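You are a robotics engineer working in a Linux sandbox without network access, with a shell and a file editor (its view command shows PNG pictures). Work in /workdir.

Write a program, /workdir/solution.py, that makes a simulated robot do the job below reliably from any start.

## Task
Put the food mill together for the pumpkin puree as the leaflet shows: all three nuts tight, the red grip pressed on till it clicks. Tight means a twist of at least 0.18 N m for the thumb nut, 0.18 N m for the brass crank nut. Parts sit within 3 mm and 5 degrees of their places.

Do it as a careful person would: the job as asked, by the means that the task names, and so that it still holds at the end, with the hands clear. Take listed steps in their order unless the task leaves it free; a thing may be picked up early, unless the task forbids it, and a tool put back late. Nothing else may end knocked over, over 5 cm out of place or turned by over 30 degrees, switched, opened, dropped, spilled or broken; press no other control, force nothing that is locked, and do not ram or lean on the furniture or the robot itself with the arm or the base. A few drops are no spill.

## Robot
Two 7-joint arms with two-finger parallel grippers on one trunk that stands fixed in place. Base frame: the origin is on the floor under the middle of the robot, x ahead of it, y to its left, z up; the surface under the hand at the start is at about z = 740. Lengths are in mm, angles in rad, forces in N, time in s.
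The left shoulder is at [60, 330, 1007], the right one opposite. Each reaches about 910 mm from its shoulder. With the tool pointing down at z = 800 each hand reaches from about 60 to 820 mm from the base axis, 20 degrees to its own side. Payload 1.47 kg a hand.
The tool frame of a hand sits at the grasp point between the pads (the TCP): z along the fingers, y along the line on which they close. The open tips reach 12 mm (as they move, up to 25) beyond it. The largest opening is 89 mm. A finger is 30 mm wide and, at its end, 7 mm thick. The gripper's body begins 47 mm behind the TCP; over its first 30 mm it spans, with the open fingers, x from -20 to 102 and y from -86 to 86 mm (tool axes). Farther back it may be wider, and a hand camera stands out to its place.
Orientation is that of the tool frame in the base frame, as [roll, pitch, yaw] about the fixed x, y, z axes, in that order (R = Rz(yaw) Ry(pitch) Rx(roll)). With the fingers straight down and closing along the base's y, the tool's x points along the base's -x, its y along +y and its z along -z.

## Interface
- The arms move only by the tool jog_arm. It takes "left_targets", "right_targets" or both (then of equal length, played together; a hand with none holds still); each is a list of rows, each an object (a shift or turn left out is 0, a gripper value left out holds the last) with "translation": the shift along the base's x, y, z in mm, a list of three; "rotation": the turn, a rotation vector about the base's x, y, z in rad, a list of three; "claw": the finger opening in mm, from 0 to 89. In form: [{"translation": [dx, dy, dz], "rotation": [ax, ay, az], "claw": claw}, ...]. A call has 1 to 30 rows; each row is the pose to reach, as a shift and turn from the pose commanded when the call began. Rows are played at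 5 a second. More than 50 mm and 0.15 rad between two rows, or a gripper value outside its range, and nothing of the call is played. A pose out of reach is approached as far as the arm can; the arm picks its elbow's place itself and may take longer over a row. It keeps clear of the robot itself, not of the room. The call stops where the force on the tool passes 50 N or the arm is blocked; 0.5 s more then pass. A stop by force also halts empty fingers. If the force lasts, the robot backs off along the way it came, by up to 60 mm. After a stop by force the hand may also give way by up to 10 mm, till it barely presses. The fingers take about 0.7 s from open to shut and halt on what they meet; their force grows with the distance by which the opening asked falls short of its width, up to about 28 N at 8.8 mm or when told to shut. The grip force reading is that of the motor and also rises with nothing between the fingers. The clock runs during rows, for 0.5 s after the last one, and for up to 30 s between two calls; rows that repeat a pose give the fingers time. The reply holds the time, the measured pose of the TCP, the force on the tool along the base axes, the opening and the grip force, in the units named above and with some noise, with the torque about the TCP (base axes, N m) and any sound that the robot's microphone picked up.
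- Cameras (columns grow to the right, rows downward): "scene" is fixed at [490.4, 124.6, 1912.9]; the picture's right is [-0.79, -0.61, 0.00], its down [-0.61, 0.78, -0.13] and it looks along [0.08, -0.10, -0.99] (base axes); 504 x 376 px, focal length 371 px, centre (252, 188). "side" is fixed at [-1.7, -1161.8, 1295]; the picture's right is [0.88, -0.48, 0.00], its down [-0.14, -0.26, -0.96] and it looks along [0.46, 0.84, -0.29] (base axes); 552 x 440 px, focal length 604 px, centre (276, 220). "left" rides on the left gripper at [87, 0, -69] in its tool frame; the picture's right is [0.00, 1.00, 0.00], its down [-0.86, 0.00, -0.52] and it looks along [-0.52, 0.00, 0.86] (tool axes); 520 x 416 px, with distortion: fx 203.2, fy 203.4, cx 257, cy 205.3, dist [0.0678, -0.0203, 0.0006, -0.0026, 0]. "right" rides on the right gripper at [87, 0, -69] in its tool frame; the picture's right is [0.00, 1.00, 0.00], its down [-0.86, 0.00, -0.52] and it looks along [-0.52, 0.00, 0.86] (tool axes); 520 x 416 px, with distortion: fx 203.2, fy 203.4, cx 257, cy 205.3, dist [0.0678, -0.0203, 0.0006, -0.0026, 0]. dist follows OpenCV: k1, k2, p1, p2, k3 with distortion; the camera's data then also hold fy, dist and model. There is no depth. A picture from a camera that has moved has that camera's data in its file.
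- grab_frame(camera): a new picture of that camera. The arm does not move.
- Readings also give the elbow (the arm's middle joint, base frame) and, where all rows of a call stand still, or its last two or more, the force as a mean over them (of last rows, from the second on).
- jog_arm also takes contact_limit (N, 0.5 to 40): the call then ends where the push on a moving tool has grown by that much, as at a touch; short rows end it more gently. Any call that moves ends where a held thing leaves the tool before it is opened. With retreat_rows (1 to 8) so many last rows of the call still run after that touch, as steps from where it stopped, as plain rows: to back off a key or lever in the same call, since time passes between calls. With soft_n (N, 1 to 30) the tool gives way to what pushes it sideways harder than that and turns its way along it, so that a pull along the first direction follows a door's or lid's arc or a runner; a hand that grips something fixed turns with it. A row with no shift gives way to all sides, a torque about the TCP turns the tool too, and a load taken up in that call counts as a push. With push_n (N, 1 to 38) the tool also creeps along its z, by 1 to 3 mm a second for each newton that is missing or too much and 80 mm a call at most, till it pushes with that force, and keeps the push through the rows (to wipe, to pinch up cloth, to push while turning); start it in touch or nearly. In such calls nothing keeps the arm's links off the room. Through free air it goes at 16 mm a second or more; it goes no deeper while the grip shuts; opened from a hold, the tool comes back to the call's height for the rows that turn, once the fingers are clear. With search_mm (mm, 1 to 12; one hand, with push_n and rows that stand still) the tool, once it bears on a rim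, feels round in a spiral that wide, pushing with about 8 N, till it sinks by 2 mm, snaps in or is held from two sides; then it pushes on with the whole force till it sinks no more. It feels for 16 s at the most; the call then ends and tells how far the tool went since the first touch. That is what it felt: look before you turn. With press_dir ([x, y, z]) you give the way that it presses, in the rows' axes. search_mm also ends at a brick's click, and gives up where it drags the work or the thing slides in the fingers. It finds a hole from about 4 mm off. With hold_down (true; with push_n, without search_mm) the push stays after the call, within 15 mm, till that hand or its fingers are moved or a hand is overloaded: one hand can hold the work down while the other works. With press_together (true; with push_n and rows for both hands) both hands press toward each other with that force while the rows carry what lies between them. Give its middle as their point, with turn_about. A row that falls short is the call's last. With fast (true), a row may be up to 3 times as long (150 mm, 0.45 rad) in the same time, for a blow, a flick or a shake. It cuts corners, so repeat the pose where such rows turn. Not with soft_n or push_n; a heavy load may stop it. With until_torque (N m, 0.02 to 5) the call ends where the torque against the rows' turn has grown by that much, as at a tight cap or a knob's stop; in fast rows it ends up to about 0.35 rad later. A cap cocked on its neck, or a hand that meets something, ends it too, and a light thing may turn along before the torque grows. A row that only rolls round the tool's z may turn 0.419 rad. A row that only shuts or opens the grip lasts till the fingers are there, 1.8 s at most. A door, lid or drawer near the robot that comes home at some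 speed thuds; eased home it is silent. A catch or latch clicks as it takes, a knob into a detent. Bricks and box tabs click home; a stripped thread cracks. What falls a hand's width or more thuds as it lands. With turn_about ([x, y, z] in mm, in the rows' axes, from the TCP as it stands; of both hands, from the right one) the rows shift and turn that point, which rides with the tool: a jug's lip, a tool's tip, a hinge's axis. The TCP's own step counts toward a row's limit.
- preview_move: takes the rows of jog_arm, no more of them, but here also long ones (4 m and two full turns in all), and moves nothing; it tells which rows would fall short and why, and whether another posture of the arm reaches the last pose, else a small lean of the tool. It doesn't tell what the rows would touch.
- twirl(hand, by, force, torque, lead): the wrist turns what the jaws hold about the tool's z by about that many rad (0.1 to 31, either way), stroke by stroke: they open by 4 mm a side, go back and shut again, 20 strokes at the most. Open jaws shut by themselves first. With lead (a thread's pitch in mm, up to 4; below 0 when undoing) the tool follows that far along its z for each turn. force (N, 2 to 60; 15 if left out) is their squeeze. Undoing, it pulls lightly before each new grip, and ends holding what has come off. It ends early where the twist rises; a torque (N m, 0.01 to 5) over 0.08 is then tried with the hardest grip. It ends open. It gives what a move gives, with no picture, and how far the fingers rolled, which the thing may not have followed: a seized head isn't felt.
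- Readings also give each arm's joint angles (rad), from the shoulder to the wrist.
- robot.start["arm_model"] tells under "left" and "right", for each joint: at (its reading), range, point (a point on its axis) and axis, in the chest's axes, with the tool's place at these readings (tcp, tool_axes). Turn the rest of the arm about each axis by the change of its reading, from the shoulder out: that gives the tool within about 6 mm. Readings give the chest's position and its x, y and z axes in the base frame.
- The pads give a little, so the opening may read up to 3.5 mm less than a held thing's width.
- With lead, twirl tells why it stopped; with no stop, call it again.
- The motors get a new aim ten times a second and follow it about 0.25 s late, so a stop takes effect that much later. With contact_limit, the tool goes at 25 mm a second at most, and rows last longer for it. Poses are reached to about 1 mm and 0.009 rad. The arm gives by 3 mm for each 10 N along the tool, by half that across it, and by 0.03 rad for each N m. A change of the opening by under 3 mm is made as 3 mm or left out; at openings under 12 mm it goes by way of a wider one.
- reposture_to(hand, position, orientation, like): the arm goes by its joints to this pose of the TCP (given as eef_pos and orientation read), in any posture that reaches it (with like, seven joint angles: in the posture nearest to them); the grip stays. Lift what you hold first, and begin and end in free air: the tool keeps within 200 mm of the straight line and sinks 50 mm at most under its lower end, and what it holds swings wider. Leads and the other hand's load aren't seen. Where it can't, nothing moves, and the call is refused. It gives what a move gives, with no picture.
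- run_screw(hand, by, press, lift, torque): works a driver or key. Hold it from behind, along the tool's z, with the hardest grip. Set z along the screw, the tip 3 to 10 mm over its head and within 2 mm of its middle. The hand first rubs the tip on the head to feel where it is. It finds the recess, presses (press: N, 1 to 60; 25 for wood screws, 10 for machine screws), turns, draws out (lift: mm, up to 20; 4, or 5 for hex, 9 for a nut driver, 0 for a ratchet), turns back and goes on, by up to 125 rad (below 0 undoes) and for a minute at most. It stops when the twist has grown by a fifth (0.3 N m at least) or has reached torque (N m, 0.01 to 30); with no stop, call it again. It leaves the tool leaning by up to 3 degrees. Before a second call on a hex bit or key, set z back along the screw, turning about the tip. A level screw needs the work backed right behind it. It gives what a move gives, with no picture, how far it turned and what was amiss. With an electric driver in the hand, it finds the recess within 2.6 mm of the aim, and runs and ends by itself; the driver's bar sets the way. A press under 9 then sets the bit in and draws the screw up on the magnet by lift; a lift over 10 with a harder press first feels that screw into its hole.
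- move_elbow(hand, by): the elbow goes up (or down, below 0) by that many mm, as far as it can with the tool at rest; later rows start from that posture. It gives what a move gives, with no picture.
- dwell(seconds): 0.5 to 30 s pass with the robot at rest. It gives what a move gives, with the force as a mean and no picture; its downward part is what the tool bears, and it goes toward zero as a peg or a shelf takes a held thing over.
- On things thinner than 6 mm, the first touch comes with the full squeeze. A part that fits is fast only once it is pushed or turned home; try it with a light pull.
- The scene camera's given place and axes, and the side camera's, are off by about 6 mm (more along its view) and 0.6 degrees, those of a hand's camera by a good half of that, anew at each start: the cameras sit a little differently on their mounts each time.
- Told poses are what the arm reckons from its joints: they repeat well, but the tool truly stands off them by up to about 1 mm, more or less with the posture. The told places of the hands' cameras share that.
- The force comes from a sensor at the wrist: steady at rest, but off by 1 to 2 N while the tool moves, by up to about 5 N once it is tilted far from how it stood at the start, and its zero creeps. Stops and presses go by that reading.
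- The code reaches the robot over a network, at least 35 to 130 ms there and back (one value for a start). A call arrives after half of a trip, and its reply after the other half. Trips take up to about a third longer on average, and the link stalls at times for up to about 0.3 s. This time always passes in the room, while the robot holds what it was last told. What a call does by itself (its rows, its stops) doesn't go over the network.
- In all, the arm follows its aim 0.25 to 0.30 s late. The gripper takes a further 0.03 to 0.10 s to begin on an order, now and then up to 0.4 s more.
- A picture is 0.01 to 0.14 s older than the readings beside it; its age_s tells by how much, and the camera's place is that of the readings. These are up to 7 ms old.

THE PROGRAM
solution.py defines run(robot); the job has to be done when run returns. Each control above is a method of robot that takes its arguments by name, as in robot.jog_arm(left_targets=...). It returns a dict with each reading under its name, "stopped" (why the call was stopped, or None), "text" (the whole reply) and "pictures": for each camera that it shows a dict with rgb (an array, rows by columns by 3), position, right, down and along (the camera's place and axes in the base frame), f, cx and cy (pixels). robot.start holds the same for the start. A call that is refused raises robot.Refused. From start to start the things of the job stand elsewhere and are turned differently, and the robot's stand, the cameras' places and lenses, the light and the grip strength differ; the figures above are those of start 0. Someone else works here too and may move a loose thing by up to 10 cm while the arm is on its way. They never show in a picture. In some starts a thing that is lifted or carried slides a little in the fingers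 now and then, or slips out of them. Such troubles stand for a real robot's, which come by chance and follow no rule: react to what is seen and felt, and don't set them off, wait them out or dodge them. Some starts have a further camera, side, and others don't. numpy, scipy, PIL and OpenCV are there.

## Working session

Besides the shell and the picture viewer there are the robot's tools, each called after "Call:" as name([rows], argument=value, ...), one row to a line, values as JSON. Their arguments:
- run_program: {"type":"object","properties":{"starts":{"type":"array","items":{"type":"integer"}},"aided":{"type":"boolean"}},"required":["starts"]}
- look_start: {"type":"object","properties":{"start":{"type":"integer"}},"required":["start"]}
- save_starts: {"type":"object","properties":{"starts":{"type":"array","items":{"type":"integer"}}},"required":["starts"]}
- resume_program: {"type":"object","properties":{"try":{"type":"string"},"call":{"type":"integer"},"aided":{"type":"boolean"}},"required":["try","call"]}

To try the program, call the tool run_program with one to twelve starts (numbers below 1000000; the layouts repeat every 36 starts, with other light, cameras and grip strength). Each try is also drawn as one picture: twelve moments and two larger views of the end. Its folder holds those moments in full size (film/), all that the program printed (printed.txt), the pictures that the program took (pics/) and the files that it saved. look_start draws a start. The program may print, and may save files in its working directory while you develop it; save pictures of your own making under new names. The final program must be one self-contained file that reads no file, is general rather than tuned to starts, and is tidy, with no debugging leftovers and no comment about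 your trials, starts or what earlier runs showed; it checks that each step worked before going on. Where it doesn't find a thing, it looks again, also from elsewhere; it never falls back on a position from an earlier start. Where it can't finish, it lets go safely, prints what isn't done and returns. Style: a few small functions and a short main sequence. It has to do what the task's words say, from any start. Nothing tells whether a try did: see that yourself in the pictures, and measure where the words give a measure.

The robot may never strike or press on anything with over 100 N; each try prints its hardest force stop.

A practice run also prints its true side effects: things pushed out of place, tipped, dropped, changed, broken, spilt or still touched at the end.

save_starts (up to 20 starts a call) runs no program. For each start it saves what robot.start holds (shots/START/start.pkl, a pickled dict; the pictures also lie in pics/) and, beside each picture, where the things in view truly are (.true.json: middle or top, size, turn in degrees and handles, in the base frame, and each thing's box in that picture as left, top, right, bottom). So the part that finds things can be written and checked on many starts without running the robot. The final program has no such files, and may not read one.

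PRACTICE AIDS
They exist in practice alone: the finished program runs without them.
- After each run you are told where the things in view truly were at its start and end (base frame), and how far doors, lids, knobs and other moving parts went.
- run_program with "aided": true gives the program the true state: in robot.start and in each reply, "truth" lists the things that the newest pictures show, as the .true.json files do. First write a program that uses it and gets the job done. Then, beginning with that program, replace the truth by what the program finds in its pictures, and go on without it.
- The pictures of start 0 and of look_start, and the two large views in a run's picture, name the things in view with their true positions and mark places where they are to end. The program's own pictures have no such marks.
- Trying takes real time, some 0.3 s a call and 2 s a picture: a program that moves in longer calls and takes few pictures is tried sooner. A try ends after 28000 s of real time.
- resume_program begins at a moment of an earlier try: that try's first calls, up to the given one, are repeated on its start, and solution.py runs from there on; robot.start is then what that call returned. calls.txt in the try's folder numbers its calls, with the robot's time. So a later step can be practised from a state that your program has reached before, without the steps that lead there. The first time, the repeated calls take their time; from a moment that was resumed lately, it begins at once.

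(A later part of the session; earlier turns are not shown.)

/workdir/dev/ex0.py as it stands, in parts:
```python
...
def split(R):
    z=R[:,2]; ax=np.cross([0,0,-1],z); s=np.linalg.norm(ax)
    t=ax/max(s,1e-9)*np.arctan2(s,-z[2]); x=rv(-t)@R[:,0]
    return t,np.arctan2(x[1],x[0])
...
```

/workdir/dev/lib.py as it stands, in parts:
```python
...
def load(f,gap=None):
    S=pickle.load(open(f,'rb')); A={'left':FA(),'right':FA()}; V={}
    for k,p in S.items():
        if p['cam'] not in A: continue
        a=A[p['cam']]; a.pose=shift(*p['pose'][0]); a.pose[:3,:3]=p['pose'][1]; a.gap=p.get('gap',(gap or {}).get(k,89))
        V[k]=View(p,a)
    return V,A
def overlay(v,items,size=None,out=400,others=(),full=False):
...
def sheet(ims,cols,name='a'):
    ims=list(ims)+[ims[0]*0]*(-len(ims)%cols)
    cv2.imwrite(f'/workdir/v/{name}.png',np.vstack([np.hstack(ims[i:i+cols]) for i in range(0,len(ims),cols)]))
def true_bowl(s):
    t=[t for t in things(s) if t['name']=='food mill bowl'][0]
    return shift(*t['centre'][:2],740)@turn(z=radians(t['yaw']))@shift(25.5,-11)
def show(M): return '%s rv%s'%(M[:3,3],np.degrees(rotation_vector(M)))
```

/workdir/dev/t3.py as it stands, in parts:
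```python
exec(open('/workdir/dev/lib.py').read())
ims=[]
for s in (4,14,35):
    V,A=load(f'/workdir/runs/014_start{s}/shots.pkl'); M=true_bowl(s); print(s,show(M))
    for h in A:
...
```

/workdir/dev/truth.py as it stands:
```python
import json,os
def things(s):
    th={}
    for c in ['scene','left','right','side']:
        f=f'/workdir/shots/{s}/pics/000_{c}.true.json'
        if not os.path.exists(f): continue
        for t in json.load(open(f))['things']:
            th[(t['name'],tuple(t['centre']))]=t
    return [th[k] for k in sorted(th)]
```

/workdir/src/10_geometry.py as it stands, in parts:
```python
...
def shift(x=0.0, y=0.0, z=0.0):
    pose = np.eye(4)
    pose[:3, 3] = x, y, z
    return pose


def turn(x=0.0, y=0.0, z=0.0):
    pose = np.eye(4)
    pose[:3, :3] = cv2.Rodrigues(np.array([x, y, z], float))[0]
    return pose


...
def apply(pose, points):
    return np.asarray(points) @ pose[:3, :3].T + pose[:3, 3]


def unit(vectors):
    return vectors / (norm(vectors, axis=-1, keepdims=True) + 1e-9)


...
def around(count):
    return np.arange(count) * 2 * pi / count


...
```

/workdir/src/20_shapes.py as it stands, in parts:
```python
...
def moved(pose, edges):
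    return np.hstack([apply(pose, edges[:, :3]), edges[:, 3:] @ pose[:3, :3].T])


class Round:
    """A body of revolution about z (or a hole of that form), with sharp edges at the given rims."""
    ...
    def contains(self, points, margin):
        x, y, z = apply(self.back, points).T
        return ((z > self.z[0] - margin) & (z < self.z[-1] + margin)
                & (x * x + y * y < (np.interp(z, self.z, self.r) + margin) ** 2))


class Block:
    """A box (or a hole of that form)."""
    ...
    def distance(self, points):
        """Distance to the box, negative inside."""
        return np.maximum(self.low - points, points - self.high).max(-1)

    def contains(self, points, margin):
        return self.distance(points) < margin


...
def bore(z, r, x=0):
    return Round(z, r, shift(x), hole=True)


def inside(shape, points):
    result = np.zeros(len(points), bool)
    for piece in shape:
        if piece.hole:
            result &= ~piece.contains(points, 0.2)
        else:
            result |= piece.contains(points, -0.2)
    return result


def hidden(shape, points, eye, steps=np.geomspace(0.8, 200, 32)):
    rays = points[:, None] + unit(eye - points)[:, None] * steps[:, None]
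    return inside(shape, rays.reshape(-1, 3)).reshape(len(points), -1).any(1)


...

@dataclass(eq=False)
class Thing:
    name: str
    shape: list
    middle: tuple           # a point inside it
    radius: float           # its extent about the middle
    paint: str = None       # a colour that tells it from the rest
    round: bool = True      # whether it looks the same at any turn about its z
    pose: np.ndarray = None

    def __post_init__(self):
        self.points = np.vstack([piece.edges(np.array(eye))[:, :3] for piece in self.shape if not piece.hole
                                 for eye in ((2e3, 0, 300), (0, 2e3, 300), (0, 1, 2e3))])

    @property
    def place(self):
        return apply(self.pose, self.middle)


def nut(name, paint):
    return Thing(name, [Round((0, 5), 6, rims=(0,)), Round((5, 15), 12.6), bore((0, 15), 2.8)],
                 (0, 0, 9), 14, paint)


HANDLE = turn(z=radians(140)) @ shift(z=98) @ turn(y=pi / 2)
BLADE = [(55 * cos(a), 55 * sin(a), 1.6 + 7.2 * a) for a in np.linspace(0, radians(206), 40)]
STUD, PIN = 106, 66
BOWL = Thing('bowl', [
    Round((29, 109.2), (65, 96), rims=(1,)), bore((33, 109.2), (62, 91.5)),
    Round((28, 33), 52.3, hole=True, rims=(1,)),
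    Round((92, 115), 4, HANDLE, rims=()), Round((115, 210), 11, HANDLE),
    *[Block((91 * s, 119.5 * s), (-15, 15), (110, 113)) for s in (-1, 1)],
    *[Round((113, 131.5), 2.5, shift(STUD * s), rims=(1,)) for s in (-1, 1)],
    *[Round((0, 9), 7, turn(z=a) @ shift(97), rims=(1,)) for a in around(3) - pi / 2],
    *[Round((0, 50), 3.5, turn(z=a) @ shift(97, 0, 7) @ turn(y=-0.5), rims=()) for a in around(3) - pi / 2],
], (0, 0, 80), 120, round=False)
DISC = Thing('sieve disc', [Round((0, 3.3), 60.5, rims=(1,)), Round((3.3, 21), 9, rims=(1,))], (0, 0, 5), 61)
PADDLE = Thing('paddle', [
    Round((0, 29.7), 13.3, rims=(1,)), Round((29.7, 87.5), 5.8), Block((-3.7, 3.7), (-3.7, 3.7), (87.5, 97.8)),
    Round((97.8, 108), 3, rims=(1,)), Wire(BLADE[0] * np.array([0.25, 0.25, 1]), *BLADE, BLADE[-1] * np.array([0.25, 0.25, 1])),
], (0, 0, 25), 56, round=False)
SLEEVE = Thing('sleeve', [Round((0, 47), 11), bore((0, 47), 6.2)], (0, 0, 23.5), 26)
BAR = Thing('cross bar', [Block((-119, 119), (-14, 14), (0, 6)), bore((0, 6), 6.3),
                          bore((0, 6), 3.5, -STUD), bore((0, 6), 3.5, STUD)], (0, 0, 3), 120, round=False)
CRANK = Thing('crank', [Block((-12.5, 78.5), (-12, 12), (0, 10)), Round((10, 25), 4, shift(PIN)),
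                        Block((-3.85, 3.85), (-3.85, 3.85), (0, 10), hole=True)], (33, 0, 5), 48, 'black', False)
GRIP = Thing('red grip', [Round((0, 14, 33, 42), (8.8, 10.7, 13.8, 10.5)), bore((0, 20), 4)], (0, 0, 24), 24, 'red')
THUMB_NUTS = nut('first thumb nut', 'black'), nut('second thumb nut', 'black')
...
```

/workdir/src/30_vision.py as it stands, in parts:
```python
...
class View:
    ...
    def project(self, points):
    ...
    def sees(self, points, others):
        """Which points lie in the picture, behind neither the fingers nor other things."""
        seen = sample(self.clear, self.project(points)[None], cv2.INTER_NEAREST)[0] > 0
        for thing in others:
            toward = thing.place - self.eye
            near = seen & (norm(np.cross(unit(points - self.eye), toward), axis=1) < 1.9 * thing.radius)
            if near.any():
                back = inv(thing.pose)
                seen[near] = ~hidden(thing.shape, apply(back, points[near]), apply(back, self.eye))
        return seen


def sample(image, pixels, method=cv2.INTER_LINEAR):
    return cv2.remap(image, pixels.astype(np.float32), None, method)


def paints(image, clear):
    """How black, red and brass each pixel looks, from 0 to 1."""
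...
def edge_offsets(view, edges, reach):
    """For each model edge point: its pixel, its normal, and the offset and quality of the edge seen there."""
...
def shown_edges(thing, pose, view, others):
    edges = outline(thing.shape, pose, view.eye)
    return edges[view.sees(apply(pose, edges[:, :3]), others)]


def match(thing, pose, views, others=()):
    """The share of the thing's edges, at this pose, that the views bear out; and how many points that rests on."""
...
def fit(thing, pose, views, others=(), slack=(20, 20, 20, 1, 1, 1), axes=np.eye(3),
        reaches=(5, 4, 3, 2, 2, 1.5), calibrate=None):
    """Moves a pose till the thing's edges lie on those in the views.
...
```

View /workdir/v/a.png

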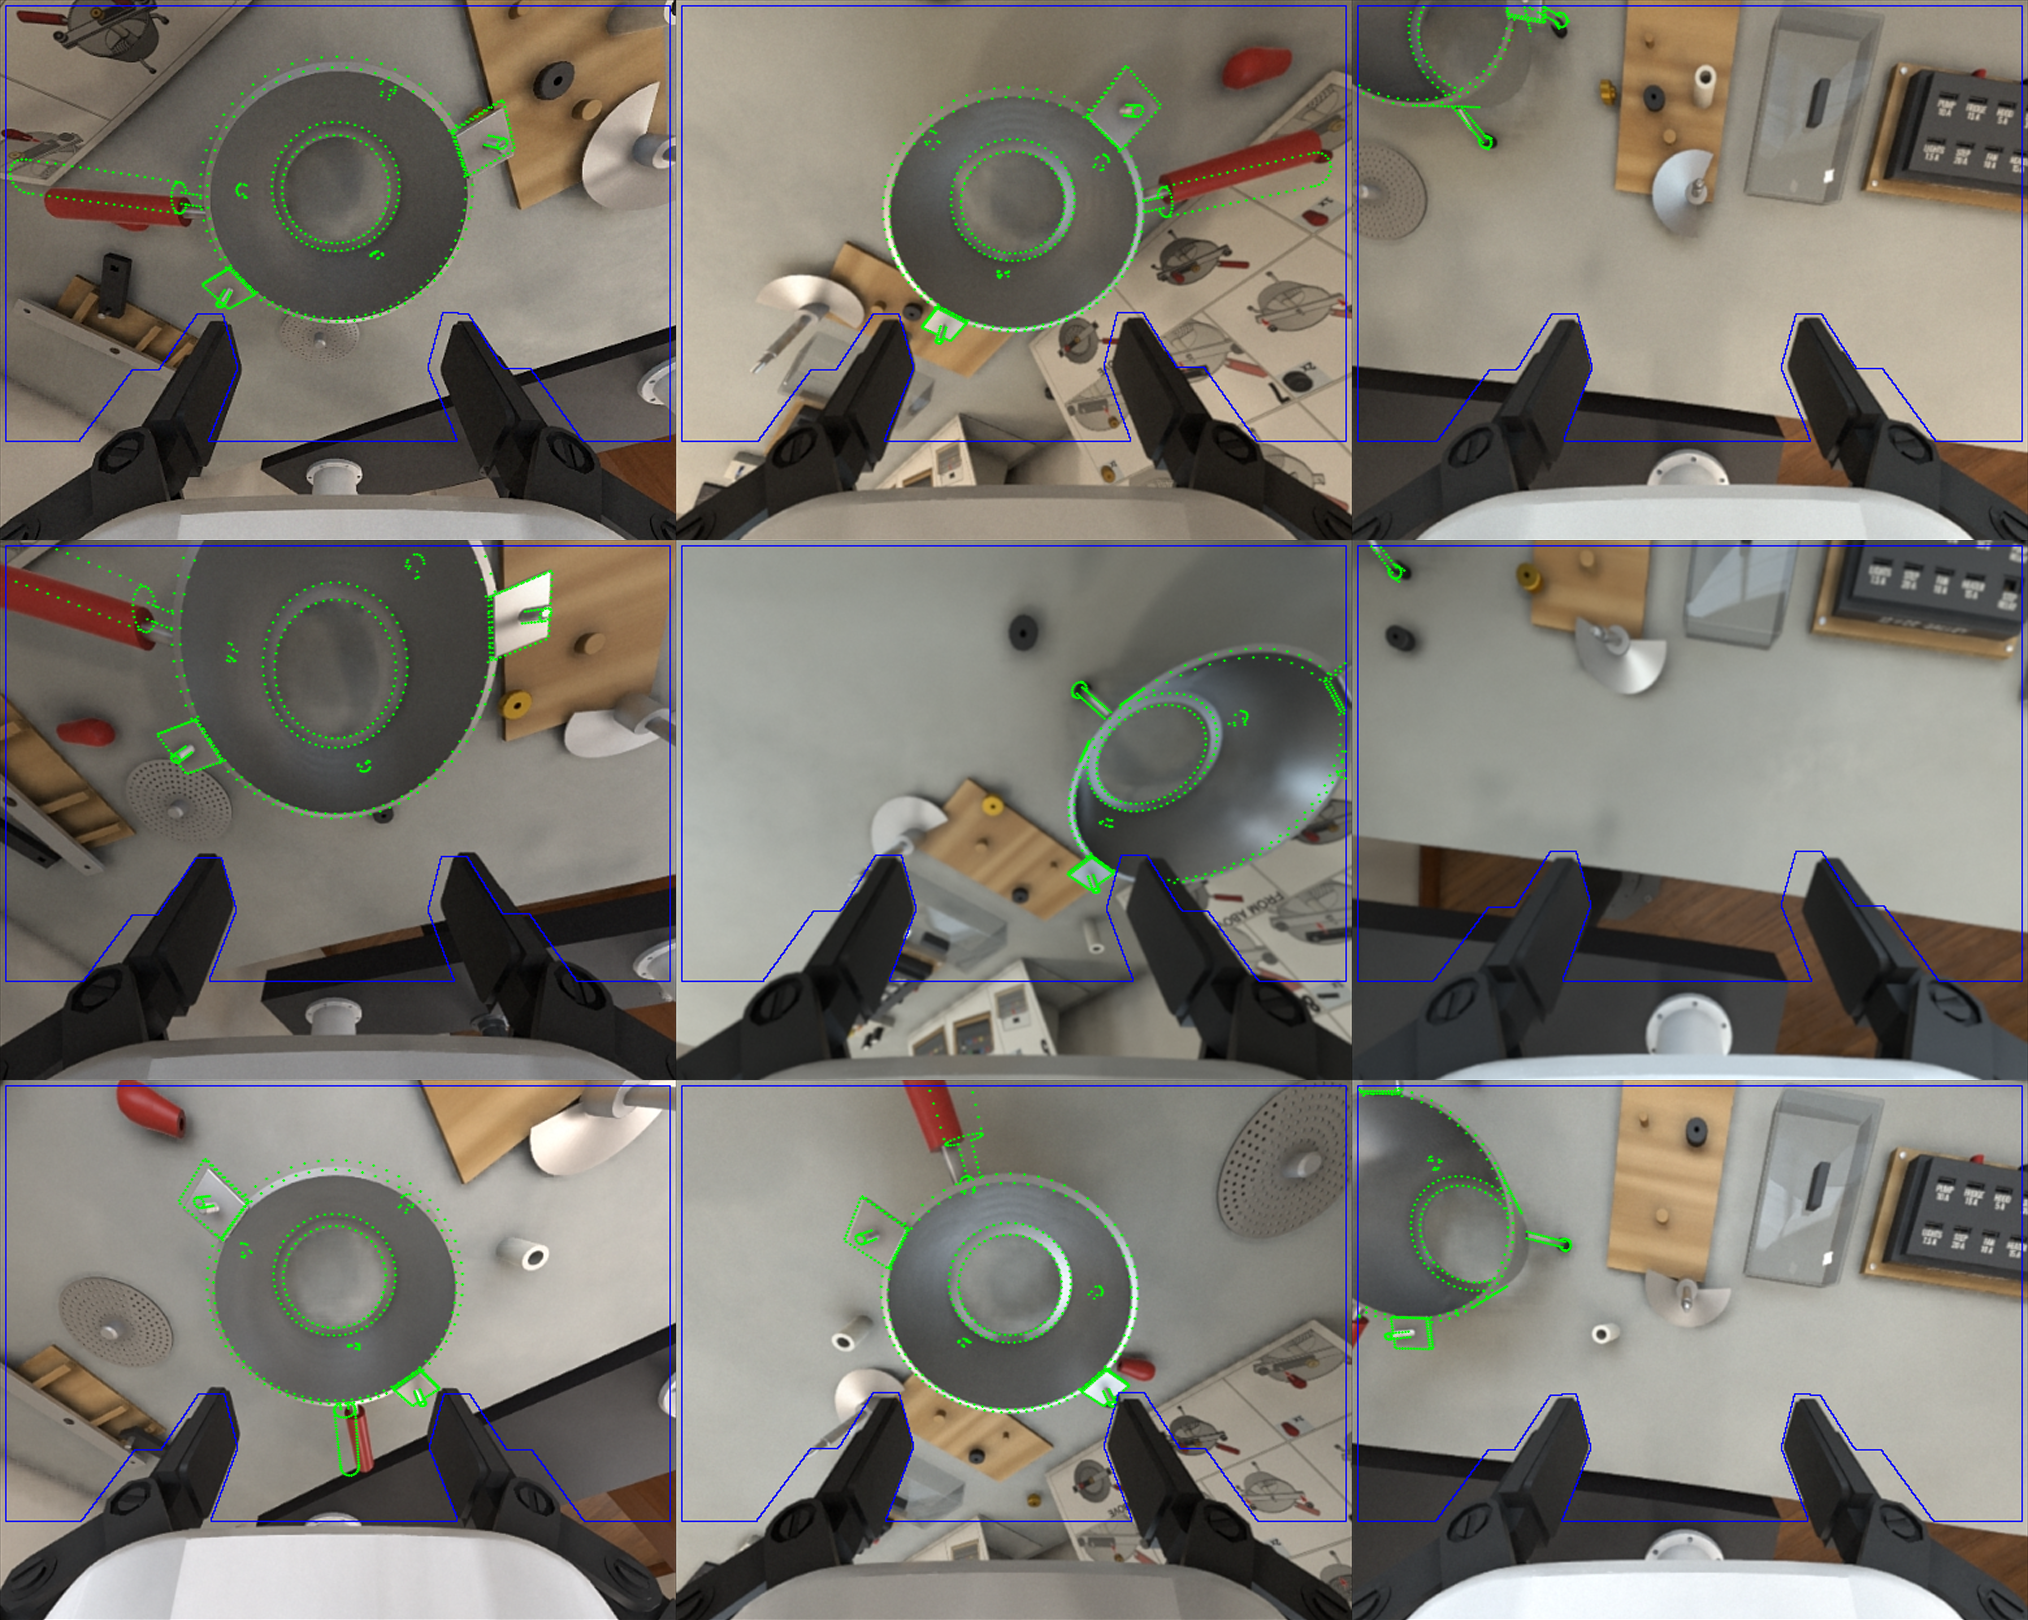

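```bash
cd /workdir && python3 - <<'E'
import re
s=open('src/20_shapes.py').read()
a=s.index('def inside(shape'); b=s.index('def nut(')
s=s[:a]+'''@dataclass(eq=False)
class Thing:
    name: str
    shape: list
    middle: tuple           # a point on its axis, about where its bulk is
    paint: str = None       # a colour that tells it from the rest
    round: bool = True      # whether it looks the same at any turn about its z
    pose: np.ndarray = None

    def __post_init__(self):
        self.points = np.vstack([piece.edges(np.array(eye))[:, :3] for piece in self.shape if not piece.hole
                                 for eye in ((2e3, 0, 300), (0, 2e3, 300), (0, 1, 2e3))])
        self.radius = norm(self.points - self.middle, axis=1).max()
        self.box = Block(*np.c_[self.points.min(0), self.points.max(0)])

    @property
    def place(self):
        return apply(self.pose, self.middle)

    def hides(self, points, eye):
        """Which points it hides from eye, all in its own frame."""
        start = np.maximum(norm(points - self.middle, axis=1) - self.radius, 0)
        steps = start[:, None] + np.r_[0.8, 1.3, 2, 3, 4.5, np.arange(6, min(2 * self.radius, 240), 3)]
        rays = points[:, None] + unit(eye - points)[:, None] * steps[..., None]
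        hit = self.box.contains(rays, 0)
        rays, inside = rays[hit], np.zeros(hit.sum(), bool)
        for piece in self.shape:
            inside = inside & ~piece.contains(rays, 0.2) if piece.hole else inside | piece.contains(rays, -0.2)
        hit[hit] = inside
        return hit.any(1)

    def outline(self, pose, eye):
        """The edges that show from eye when it is at pose, in its own frame."""
        eye = apply(inv(pose), eye)
        edges = np.vstack([piece.edges(eye) for piece in self.shape])
        return edges[~self.hides(edges[:, :3], eye)]


'''+s[b:]
s=s.replace("(0, 0, 9), 14, paint)","(0, 0, 9), paint)").replace("(0, 0, 80), 120, round","(0, 0, 80), round").replace("(0, 0, 5), 61)","(0, 0, 5))").replace("(0, 0, 25), 56, round","(0, 0, 25), round").replace("(0, 0, 23.5), 26)","(0, 0, 23.5))").replace("(0, 0, 3), 120, round","(0, 0, 3), round").replace("(33, 0, 5), 48, 'black'","(33, 0, 5), 'black'").replace("(0, 0, 24), 24, 'red'","(0, 0, 24), 'red'")
s=s.replace("return np.maximum(self.low - points, points - self.high).max(-1)","x, y, z = np.moveaxis(np.maximum(self.low - points, points - self.high), -1, 0)\n        return np.maximum(np.maximum(x, y), z)")
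open('src/20_shapes.py','w').write(s)
s=open('src/30_vision.py').read()
s=s.replace("< 1.9 * thing.radius)","< thing.radius)").replace("~hidden(thing.shape, apply(back","~thing.hides(apply(back").replace("outline(thing.shape, pose, view.eye)","thing.outline(pose, view.eye)")
open('src/30_vision.py','w').write(s)
E
cat > dev/t4.py <<'E'
exec(open('/workdir/dev/lib.py').read())
from scipy.optimize import minimize
D=[]
for s in (1,4,5,7,9,10,19,30,32,34,35):
    V,A=load(f'/workdir/runs/014_start{s}/shots.pkl'); M0=true_bowl(s)
    for h in A:
        vs=[v for k,v in V.items() if k.startswith(h[0]+'c')]; t=time.time()
        M=fit(BOWL,M0,vs,slack=(20,20,.5,.01,.01,.2),reaches=(8,6,4,3,2,2,1.5,1.5),calibrate=A[h])
        print(s,h[0],show(inv(M0)@M),show(A[h].camera_error),'%.2f %.1fs'%(match(BOWL,M,vs)[0],time.time()-t))
        D+=[(v,M) for v in vs]
def sc(shape,sub):
    T=Thing('x',shape,(0,0,80)); return -np.mean([match(T,M,[v],[Thing.__new__(Thing)][:0])[0] for v,M in D[::sub]])
def gn(make,x,sub=1,reaches=(10,8,6,4,3,2,2,2)):
    x=np.array(x,float)
    for r in reaches:
        H=np.eye(len(x))*.1; b=np.zeros(len(x)); T=Thing('x',make(*x),(0,0,80)); q=[]
        for v,M in D[::sub]:
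            eye=apply(inv(M),v.eye); E=np.vstack([p.edges(eye) for p in T.shape]); BOWL0.pose=M
            m=~T.hides(E[:,:3],eye)&v.sees(apply(M,E[:,:3]),[BOWL0])
            if not m.any(): continue
            u,n,o,w=edge_offsets(v,moved(M,E[m]),r); w=w*np.maximum(1-(o/r)**2,0)**2; q.append(w); J=[]
            for d in np.eye(len(x))*1e-4:
                E2=np.vstack([p.edges(eye) for p in make(*(x+d))])
                if len(E2)!=len(E): break
                J.append(((v.project(apply(M,E2[m,:3]))-u)*n).sum(1)*1e4)
            else:
                J=np.array(J).T; H+=J.T@(J*w[:,None]); b+=J.T@(w*o)
        x+=np.linalg.solve(H,b)
    print(x,np.concatenate(q).mean()); return x
BOWL0=Thing('b',[Round((29,108),(62,90))],(0,0,80))
def handle(a,z,e,r0,r1,r,rs):
    H=turn(z=radians(a))@shift(z=z)@turn(y=pi/2-radians(e)); return [Round((96,r0),rs,H,rims=()),Round((r0,r1),r,H)]
gn(handle,[145,92,0,115,207,11,4],2)
gn(lambda R,r,h,a:[Round((0,h),r,turn(z=b+radians(a))@shift(R),rims=(1,)) for b in around(3)-pi/2],[97,7,9,0],2,(4,3,3,2,2))
BOWL0=Thing('b',[Round((0,1),(1,1))],(0,0,80))
gn(lambda z,ro,ri,zl,rl,rh:[Round((29,z),(65,ro),rims=(1,)),bore((zl,z),(rl,ri)),Round((28,zl),rh,hole=True,rims=(1,))],[109.2,96,91.5,33,62,52.3],2,(2,2,2,1.5))
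gn(lambda a,b,w,z,sx,sr,sz:[Block((a*s,b*s),(-w,w),(z-3,z)) for s in(-1,1)]+[Round((z,sz),sr,shift(sx*s),rims=(1,)) for s in(-1,1)],[91,119.5,15,113,106,2.5,131.5],2,(2,2,2,1.5))
E
python3 dev/t4.py
```

```text
1 l [ 1.03 -1.27 -0.05] rv[-0.41 -0.18 -0.2 ] [ 1.86 -0.33 -4.14] rv[ 0.28 -0.13 -0.18] 0.44 0.4s
1 r [ 0.1  -1.53 -0.07] rv[-0.19  0.45 -0.32] [-5.    3.86 -3.88] rv[1.28 0.81 0.67] 0.33 0.4s
4 l [-0.37 -1.79  0.  ] rv[ 0.16  0.22 -0.26] [-2.86 -2.07 -0.36] rv[-0.32  0.04  0.11] 0.54 0.4s
4 r [-0.84  1.01  0.01] rv[0.42 0.31 0.36] [-2.1  -1.3  -0.89] rv[-0.22  0.29  0.16] 0.51 0.4s
5 l [ 0.9 -1.6 -0.1] rv[-0.55 -0.01  0.02] [-0.96  0.28 -7.52] rv[-0.16  0.7   0.46] 0.46 0.4s
5 r [ 0.31 -1.69  0.09] rv[-0.11 -0.1   0.1 ] [-2.38 -2.41  5.39] rv[-0.33  0.03  0.08] 0.56 0.4s
7 l [-0.78 -1.12 -0.06] rv[ 0.08 -0.09  0.09] [ 2.13  0.36 -4.51] rv[0.02 0.16 0.01] 0.53 0.4s
7 r [-0.8  -0.46  0.07] rv[ 0.06 -0.04 -0.33] [-1.2  -2.28  4.8 ] rv[-0.31  0.5   0.34] 0.57 0.4s
9 l [-2.43 -1.14 -0.06] rv[0.05 0.16 0.2 ] [ 0.57  2.05 -4.12] rv[-0.45  0.05 -0.04] 0.56 0.4s
9 r [-0.09 -0.83  0.02] rv[-0.01 -0.11 -0.04] [ 0.54 -0.36  1.4 ] rv[-0.18 -0.47 -0.31] 0.56 0.4s
10 l [ 2.   -1.36 -0.05] rv[ 0.07  0.   -0.  ] [-1.02  0.43 -3.52] rv[-0.12  0.04  0.07] 0.51 0.4s
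10 r [ 0.33 -1.48 -0.01] rv[ 0.02 -0.14 -0.06] [-0.41 -4.   -3.04] rv[0.01 0.07 0.07] 0.50 0.4s
19 l [ 1.54 -0.79  0.02] rv[ 0.19  0.07 -0.03] [ 3.47 -2.25  0.71] rv[-0.33  0.3   0.02] 0.55 0.3s
19 r [-0.27 -0.45  0.09] rv[-0.33  0.58  0.32] [-0.69 -3.3   5.09] rv[-0.77  0.11  0.14] 0.40 0.3s
30 l [-0.51 -1.58  0.04] rv[ 0.07  0.18 -0.36] [ 1.72 -0.81  3.21] rv[-0.37 -0.08 -0.14] 0.51 0.3s
30 r [-0.8  -0.82  0.11] rv[0.24 0.24 0.28] [-0.13 -5.14  4.79] rv[-0.32 -0.1  -0.02] 0.54 0.4s
32 l [-1.32 -0.79  0.05] rv[0.02 0.17 0.44] [-1.62 -2.67  2.19] rv[-0.53  0.1   0.06] 0.50 0.4s
32 r [-1.76 -0.86 -0.11] rv[0.17 0.22 0.03] [ 1.47  0.74 -7.68] rv[-0.69  0.4   0.14] 0.54 0.4s
34 l [-2.41  0.69 -0.  ] rv[-0.27  1.32  0.13] [ 1.2  -2.12 -3.13] rv[-0.16 -0.06 -0.08] 0.23 0.4s
34 r [ 0.85  0.04 -0.01] rv[ 0.21  0.13 -0.2 ] [ 3.28 -0.2  -0.8 ] rv[-0.48  0.62  0.26] 0.53 0.4s
35 l [-0.41 -0.75 -0.12] rv[-0.01 -0.15  0.2 ] [-0.65  2.11 -7.41] rv[-0.39  0.23  0.17] 0.50 0.4s
35 r [ 1.88 -2.88  0.01] rv[-0.2  -0.19 -0.17] [-0.94 -2.1  -2.42] rv[-0.42  0.18  0.11] 0.51 0.4s
[144.96  99.47  -0.28 114.93 200.34  10.48   2.25] 0.6027543052845566
[97.32  6.34 11.75 -0.81] 0.10578285738946755
[109.3   95.74  91.57  33.01  62.11  52.52] 0.6605964555652586
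[ 91.19 118.34  14.68 112.8  105.69   2.39 131.34] 0.4625643175352049
```

```bash
cd /workdir && cat > dev/t5.py <<'E'
exec(open('/workdir/dev/lib.py').read())
ims=[]
for s,k in ((35,'r0'),(32,'r0'),(9,'l2')):
    V,A=load(f'/workdir/runs/014_start{s}/shots.pkl'); M0=true_bowl(s); h={'r':'right','l':'left'}[k[0]]
    vs=[v for n,v in V.items() if n.startswith(h[0]+'c')]
    M=fit(BOWL,M0,vs,slack=(20,20,.5,.01,.01,.2),reaches=(8,6,4,3,2,2,1.5,1.5),calibrate=A[h])
    F=Thing('f',[Block((-15,15),(44.4*q,51.4*q),(-25,12.1)) for q in(-1,1)],(0,0,0))
    v=V[k]; v.clear[:]=1; v.lens=dict(v.lens,rgb=np.clip((v.lens['rgb']/255.)**.5*300,0,255).astype(np.uint8))
    im=overlay(v,[(F,v.tool)],full=4); ims.append(im[920:1420,250:1850])
sheet(ims,1)
E
python3 dev/t5.py
```

```text
(no output)
```

View /workdir/v/a.png

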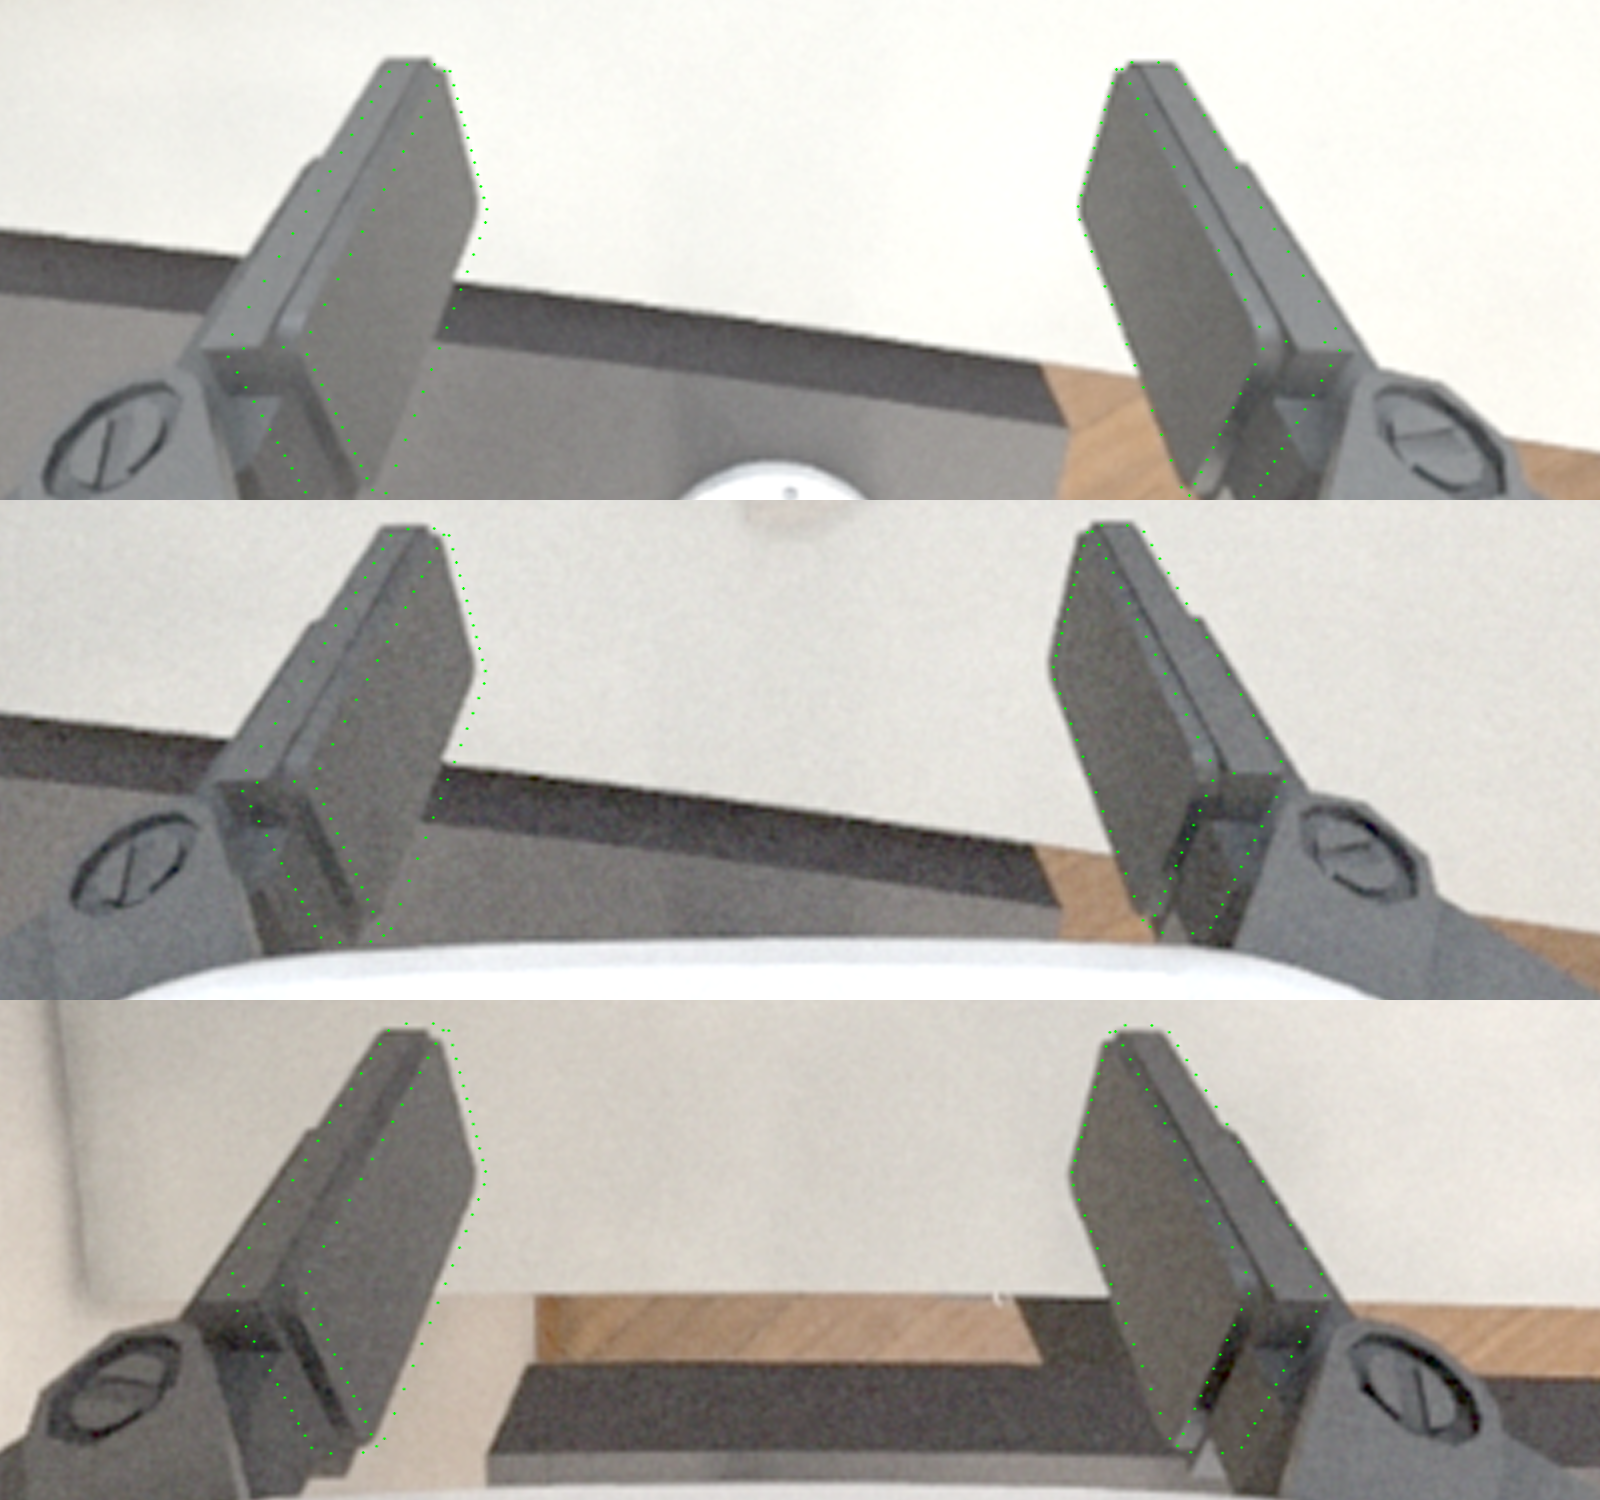

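```bash
cd /workdir && python3 - <<'E'
s=open('src/20_shapes.py').read()
s=s.replace("turn(z=radians(140)) @ shift(z=98)","turn(z=radians(145)) @ shift(z=99)").replace("Round((92, 115), 4, HANDLE, rims=()), Round((115, 210), 11, HANDLE)","Round((92, 115), 3.5, HANDLE, rims=()), Round((115, 200), 10.5, HANDLE)")
s=s.replace("Round((0, 9), 7, turn(z=a) @ shift(97), rims=(1,))","Round((0, 9), 6, turn(z=a) @ shift(96), rims=(1,))").replace("119.5 * s","118.7 * s").replace("(65, 96), rims","(65, 95.8), rims").replace("52.3, hole","52.5, hole")
open('src/20_shapes.py','w').write(s)
E
cat > dev/t4.py <<'E'
exec(open('/workdir/dev/lib.py').read())
for s in (1,4,5,7,9,10,14,19,30,32,34,35):
    V,A=load(f'/workdir/runs/014_start{s}/shots.pkl'); M0=true_bowl(s)
    for h in A:
        vs=[v for k,v in V.items() if k.startswith(h[0]+'c')]; t=time.time(); R=[]
        for z in (-6,0,6):
            A[h].camera_error=shift(z=z)
            M=fit(BOWL,M0@shift(2,-2)@turn(z=.03),vs,slack=(20,20,.3,.004,.004,.2),reaches=(10,8,6,5,4,3,2,2),calibrate=A[h])
            R.append((match(BOWL,M,vs)[0],M,A[h].camera_error))
        q,M,C=max(R,key=lambda r:r[0])
        print(s,h[0],show(inv(M0)@M),show(C),np.array([r[0] for r in R]),'%.1fs'%(time.time()-t))
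E
python3 dev/t4.py
```

```text
1 l [ 1.04 -0.75 -0.02] rv[0.01 0.05 0.31] [ 2.33 -1.22 -4.85] rv[ 0.11 -0.2  -0.25] [0.61 0.61 0.6 ] 1.0s
1 r [-0.73 -1.49 -0.  ] rv[0.2  0.02 0.05] [-0.46 -3.26 -8.32] rv[ 0.02  0.03 -0.03] [0.64 0.61 0.36] 1.1s
4 l [-0.32 -1.83 -0.01] rv[ 0.1   0.17 -0.2 ] [-2.38 -1.47 -0.41] rv[-0.16 -0.07  0.02] [0.63 0.63 0.63] 1.1s
4 r [-0.57  0.86  0.01] rv[0.29 0.16 0.41] [-1.93 -1.55 -0.92] rv[-0.27  0.27  0.07] [0.6 0.6 0.6] 1.1s
5 l [ 0.96 -1.21 -0.04] rv[ 0.04 -0.07  0.68] [ 1.32  0.6  -7.83] rv[-0.08  0.3   0.13] [0.6  0.61 0.46] 1.1s
5 r [ 0.19 -1.59  0.01] rv[-0.05 -0.03  0.22] [-2.45 -1.99  5.62] rv[-0.2   0.05  0.08] [0.48 0.64 0.64] 1.0s
7 l [-0.88 -1.07  0.01] rv[0.09 0.05 0.11] [ 2.19  0.32 -4.61] rv[0.03 0.14 0.  ] [0.63 0.63 0.63] 1.1s
7 r [-0.85 -0.47 -0.  ] rv[ 0.06 -0.03 -0.31] [-0.98 -2.31  4.93] rv[-0.28  0.46  0.33] [0.66 0.67 0.67] 1.1s
9 l [-2.39 -1.17 -0.05] rv[-0.    0.14  0.19] [ 0.8   2.45 -4.09] rv[-0.35  0.01 -0.09] [0.66 0.66 0.66] 1.1s
9 r [-0.19 -0.81 -0.02] rv[ 0.01  0.09 -0.03] [0.36 0.31 1.69] rv[ 0.01 -0.45 -0.26] [0.57 0.65 0.65] 1.1s
10 l [ 1.99 -1.29 -0.05] rv[ 0.08  0.08 -0.04] [-0.9   0.45 -3.59] rv[-0.1   0.02  0.05] [0.62 0.62 0.62] 1.0s
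10 r [ 0.24 -1.48 -0.03] rv[0.06 0.02 0.12] [-0.11 -4.75 -2.98] rv[-0.12  0.01  0.04] [0.59 0.59 0.59] 1.1s
14 l [ 0.65 -1.2  -0.03] rv[-0.03  0.1  -0.04] [-1.09  3.06  3.3 ] rv[-0.21  0.1   0.23] [0.34 0.53 0.62] 1.1s
14 r [-0.26 -1.97  0.  ] rv[-0.02 -0.02 -0.03] [-3.27  1.12  6.87] rv[-0.19 -0.34 -0.04] [0.4  0.44 0.52] 1.1s
19 l [ 1.54 -0.86  0.03] rv[0.09 0.13 0.09] [ 4.33 -1.9   0.71] rv[-0.23  0.14 -0.14] [0.64 0.64 0.64] 0.8s
19 r [-0.7  -1.54  0.02] rv[0.04 0.06 0.3 ] [-0.06 -1.61  8.88] rv[-0.31 -0.04 -0.09] [0.39 0.48 0.59] 0.7s
30 l [-0.66 -1.47 -0.01] rv[ 0.11  0.3  -0.36] [ 1.84 -0.75  3.26] rv[-0.34 -0.1  -0.19] [0.47 0.61 0.61] 0.7s
30 r [-0.68 -0.95  0.01] rv[0.13 0.16 0.24] [ 0.19 -5.37  4.93] rv[-0.36 -0.16 -0.05] [0.49 0.62 0.62] 0.7s
32 l [-1.3  -0.81  0.02] rv[-0.02  0.16  0.41] [-1.46 -2.06  2.3 ] rv[-0.37  0.08  0.01] [0.59 0.59 0.59] 0.7s
32 r [-1.62 -0.91 -0.02] rv[0.15 0.12 0.04] [ 1.5   1.43 -7.75] rv[-0.54  0.39  0.14] [0.63 0.63 0.63] 0.7s
34 l [-0.7  -0.93 -0.  ] rv[ 0.04  0.14 -0.18] [ 2.34 -3.71 -9.15] rv[ 0.04  0.15 -0.04] [0.62 0.61 0.31] 0.8s
34 r [ 1.01 -0.04 -0.01] rv[ 0.17  0.01 -0.1 ] [ 3.53  0.21 -0.7 ] rv[-0.37  0.58  0.22] [0.62 0.62 0.62] 0.7s
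35 l [-0.5  -0.74 -0.04] rv[ 0.01 -0.08  0.11] [-0.25  2.38 -7.44] rv[-0.31  0.15  0.12] [0.62 0.62 0.62] 0.7s
35 r [ 1.77 -2.72  0.  ] rv[-0.07 -0.12 -0.06] [-0.86 -1.68 -2.29] rv[-0.29  0.15  0.14] [0.6 0.6 0.6] 0.7s
```

```bash
cd /workdir && cat > src/35_search.py <<'E'
# ---------------------------------------------------------------- finding things

CELL, LAYER = 3.0, 6.0
TABLE_AREA = (300, -540), (980, 640)


class Sweep:
    """The views laid onto level planes, where they agree on the edges that lie at that height."""

    def __init__(self, views, area, others=()):
        self.views, self.layers = views, {}
        self.x, self.y = np.meshgrid(*(np.arange(low, high, CELL) for low, high in zip(*area)), indexing='ij')
        self.clear = [view.clear.copy() for view in views]
        for (view, clear), thing in product(zip(views, self.clear), others):
            bulk = thing.points[norm(thing.points[:, :2], axis=1) < 100] if thing is BOWL else thing.points
            cv2.fillConvexPoly(clear, cv2.convexHull(view.project(apply(thing.pose, bulk)).astype(np.int32)), 0)

    def layer(self, index):
        """Maps of the edges in each of eight directions, and of the paints, so many layers over the table."""
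        if index not in self.layers:
            points = np.dstack([self.x, self.y, 0 * self.x + TABLE + index * LAYER])
            edges, paint, total = 0, {}, 0.15
            for view, clear in zip(self.views, self.clear):
                pixels = view.project(points).astype(np.float32)
                weight = sample(clear, pixels, cv2.INTER_NEAREST) * (300 / norm(points - view.eye, axis=2)) ** 3
                image = sample(view.image, pixels)
                level = cv2.blur(image.mean(2), (5, 5)) + 15
                square = ((np.gradient(image, axis=0) + 1j * np.gradient(image, axis=1)) ** 2).sum(2) / level ** 2
                edges = edges - weight * square / (abs(square) + 0.12 ** 2)
                paint = {k: paint.get(k, 0) + weight * sample(v, pixels) for k, v in view.paints.items()}
                total = total + weight
            edges = [(edges / total * np.exp(-1j * a)).real.astype(np.float32) for a in around(8)]
            self.layers[index] = ([np.pad(e, 80) for e in edges], {k: v / total for k, v in paint.items()})
        return self.layers[index]

    def response(self, thing, pose):
        """How well the thing, at this pose about the origin, fits when moved over each cell."""
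        edges = moved(pose, thing.outline(pose, 1e4 * UP))
        edges = edges[abs(edges[:, 5]) < 0.5]
        rows, columns = self.x.shape
        total = np.zeros_like(self.x, np.float32)
        for x, y, z, dx, dy, _ in edges[::len(edges) // 100 + 1]:
            i, j = 80 + round(x / CELL), 80 + round(y / CELL)
            maps = self.layer(round((z - TABLE) / LAYER))[0]
            total += maps[round(arctan2(dy, dx) * 8 / pi) % 8][i:i + rows, j:j + columns]
        total /= len(edges[::len(edges) // 100 + 1])
        if thing.paint:
            paint = self.layer(round((apply(pose, thing.middle)[2] + 4 - TABLE) / LAYER))[1][thing.paint]
            total = (total + 0.3) * cv2.blur(paint, (5, 5))
        return total

    def guesses(self, thing, count):
        """The likeliest poses of the thing, at different places."""
        poses = resting_poses(thing)
        best, which = np.zeros_like(self.x), np.zeros(self.x.shape, int)
        for index, pose in enumerate(poses):
            response = self.response(thing, pose)
            which[response > best] = index
            best = np.maximum(best, response)
        for _ in range(count):
            cell = np.unravel_index(best.argmax(), best.shape)
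            if best[cell] < 0.05:
                return
            yield shift(self.x[cell], self.y[cell]) @ poses[which[cell]]
            best[hypot(self.x - self.x[cell], self.y - self.y[cell]) < 18] = 0


def tipped(thing, angle, toward):
    """The thing with its middle over the origin, tipped by angle and set down on the table."""
    pose = turn(z=toward) @ turn(y=angle) @ shift(*-np.array(thing.middle))
    return shift(z=TABLE - apply(pose, thing.points)[:, 2].min()) @ pose


def resting_poses(thing):
    yaws = around(int(min(thing.radius * 1.2, 120)))
    poses = [tipped(thing, 0, yaw) for yaw in ([0] if thing.round else yaws)]
    if thing.round and thing is not DISC:
        poses += [tipped(thing, radians(85), yaw) for yaw in yaws]
    return [shift(z=rise) @ pose for pose in poses for rise in ([0] if thing is BOWL else [0, 7, 14])]


def best_views(thing, pose, views, others, count=4):
    """The views that show most of the thing, from nearest."""
    points = apply(pose, thing.points[::len(thing.points) // 40 + 1])
    worth = [view.sees(points, others).mean() ** 2 / norm(view.eye - points.mean(0)) for view in views]
    return [views[i] for i in np.argsort(worth)[::-1][:count] if worth[i] > 0.3 * max(worth)]


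def paint_share(thing, pose, views, others):
    points = apply(pose, thing.points[::3] * 0.6 + np.array(thing.middle) * 0.4)
    shares = [sample(view.paints[thing.paint], view.project(points)[None])[0][view.sees(points, others)]
              for view in views]
    return np.concatenate([[0], *shares]).mean()


def score(thing, pose, views, others):
    """From 0 to 1, how sure the views make it that the thing lies at this pose."""
    share = match(thing, pose, views, others)[0]
    lowest = apply(pose, thing.points)[:, 2].min() - TABLE
    if thing.paint:
        share *= np.sqrt(paint_share(thing, pose, views, others))
    return share


E
cat > dev/t6.py <<'E'
exec(open('/workdir/dev/lib.py').read())
NM={'sieve disc':'sieve disc','paddle':'mill paddle','cross bar':'cross bar','crank':'mill crank','red grip':'crank grip','brass nut':'brass crank nut','first thumb nut':'thumb nut','second thumb nut':'thumb nut','sleeve':'bearing sleeve'}
CEN={'sieve disc':(0,0,10.5),'paddle':(0,16,54),'cross bar':(0,0,3),'crank':(33,0,12.5),'red grip':(0,0,21),'sleeve':(0,0,23.5)}
def prep(s):
    V,A=load(f'/workdir/runs/014_start{s}/shots.pkl'); M0=true_bowl(s)
    import os
    f=f'/workdir/dev/cal{s}.pkl'
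    if not os.path.exists(f):
        C={}
        for h in A:
            vs=[v for k,v in V.items() if k.startswith(h[0]+'c')]; R=[]
            for z in (-8,0,8):
                A[h].camera_error=shift(z=z)
                M=fit(BOWL,M0,vs,slack=(20,20,.3,.004,.004,.2),reaches=(10,8,6,5,4,3,2,2),calibrate=A[h])
                R.append((match(BOWL,M,vs)[0],M,A[h].camera_error))
            C[h]=max(R,key=lambda r:r[0])
        pickle.dump(C,open(f,'wb'))
    C=pickle.load(open(f,'rb'))
    for h in A: A[h].camera_error=C[h][2]
    BOWL.pose=C['left'][1]
    return V,A
def err(s,t,M):
    c=apply(M,CEN.get(t.name,(0,0,7.5))); T=[x for x in things(s) if x['name']==NM[t.name]]
    x=min(T,key=lambda x:norm(c-x['centre'])); return c-x['centre'],x
if __name__=='__main__':
  for s in map(int,sys.argv[1:]):
    V,A=prep(s); t0=time.time(); vs=list(V.values())
    sw=Sweep(vs,TABLE_AREA,[BOWL]); o=[]
    for t in PARTS:
        if t is THUMB_NUTS[1]: continue
        r=[]
        for M in sw.guesses(t,5):
            e,x=err(s,t,M); bv=best_views(t,M,vs,[BOWL]); M=fit(t,M,bv,[BOWL]); e2,x=err(s,t,M)
            r.append('%s%d'%('*' if norm(e2)<8 else '+' if norm(e[:2])<12 else '',100*score(t,M,bv,[BOWL])))
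        o.append(t.name.split()[-1][:3]+' '+','.join(r))
    print(s,' | '.join(o),'%.0fs'%(time.time()-t0),flush=True)
E
(python3 dev/t6.py 1 4 5 7 9 10 > /tmp/a.txt & python3 dev/t6.py 14 19 30 32 34 35 > /tmp/b.txt; wait); cat /tmp/a.txt /tmp/b.txt
```

```text
1 dis *43,26,19,21,18 | pad *58,15,13,22,18 | bar *77,45,41,29,36 | cra *49,26,22,13,2 | gri *57,21,14,0,0 | nut *53,12,8 | nut *74,*68,20,16,22 | sle *72,27,27,23,17 17s
4 dis *49,27,17,9,17 | pad *45,13,19,16,14 | bar *75,41,41,36,35 | cra *49,21,28,33,20 | gri *57,14,12,0,0 | nut *17 | nut 27,*48,16,11,23 | sle 32,43,34,35,25 16s
5 dis *41,19,22,18,17 | pad *49,22,15,11,14 | bar *55,37,46,30,23 | cra *50,36,32,31,31 | gri *53,0,18,2,0 | nut *63,10,2 | nut *47,*74,29,19,21 | sle 32,36,23,35,24 16s
7 dis *40,21,22,13,11 | pad *53,15,17,12,13 | bar *52,31,31,21,25 | cra *24,15,15,2,9 | gri *65,17,26,0,0 | nut *46,19,13 | nut *74,24,22,19,21 | sle 29,24,24,29,*58 16s
9 dis *52,17,20,20,17 | pad *48,17,16,15,17 | bar *81,41,38,44,25 | cra *37,33,31,27,20 | gri *57,20,0,0,14 | nut *59,5 | nut *72,*62,26,25,20 | sle 40,47,23,34,42 17s
10 dis 31,*42,15,17,17 | pad *62,13,13,11,16 | bar *73,45,44,40,34 | cra *49,25,10,26,7 | gri *49,*16,0,0,0 | nut *31,20 | nut *74,*75,28,26,9 | sle 21,33,33,21,23 17s
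14 dis *50,28,21,18,19 | pad 18,18,23,19,13 | bar *79,42,38,41,33 | cra *62,37,39,10,23 | gri *65,0,0,+22,0 | nut *54,2 | nut *71,*71,32,27,21 | sle 36,21,31,18,23 17s
19 dis *58,25,17,17,16 | pad *53,18,23,16,16 | bar *68,41,20,43,39 | cra *55,33,34,26,30 | gri *48,+11,0,0,6 | nut +37,9,3 | nut *73,30,25,27,38 | sle 29,44,29,43,23 15s
30 dis *42,33,19,19,17 | pad *45,8,11,17,10 | bar *61,36,37,31,24 | cra *48,26,31,16,2 | gri *47,14,1,8,1 | nut *40,9,14 | nut *63,37,22,19,12 | sle 30,33,28,22,31 16s
32 dis *37,16,17,14,15 | pad *49,15,14,13,14 | bar *68,42,39,36,28 | cra *43,22,24,11,8 | gri *60,11,14,0,0 | nut *51,7,7 | nut *67,*31,34,14,17 | sle 30,30,31,33,25 16s
34 dis *47,18,8,13,14 | pad *55,17,14,17,14 | bar *75,45,38,41,35 | cra *40,16,9,17,7 | gri *58,+14,0,1,0 | nut *42,5 | nut *13,*36,35,13,20 | sle 33,*42,24,24,36 19s
35 dis *59,18,27,16,16 | pad 14,16,*19,20,11 | bar *72,45,45,31,34 | cra *30,46,19,4,11 | gri *28,*39,7,0,3 | nut *40,9 | nut *50,*53,24,23,23 | sle 25,45,27,25,29 16s
```

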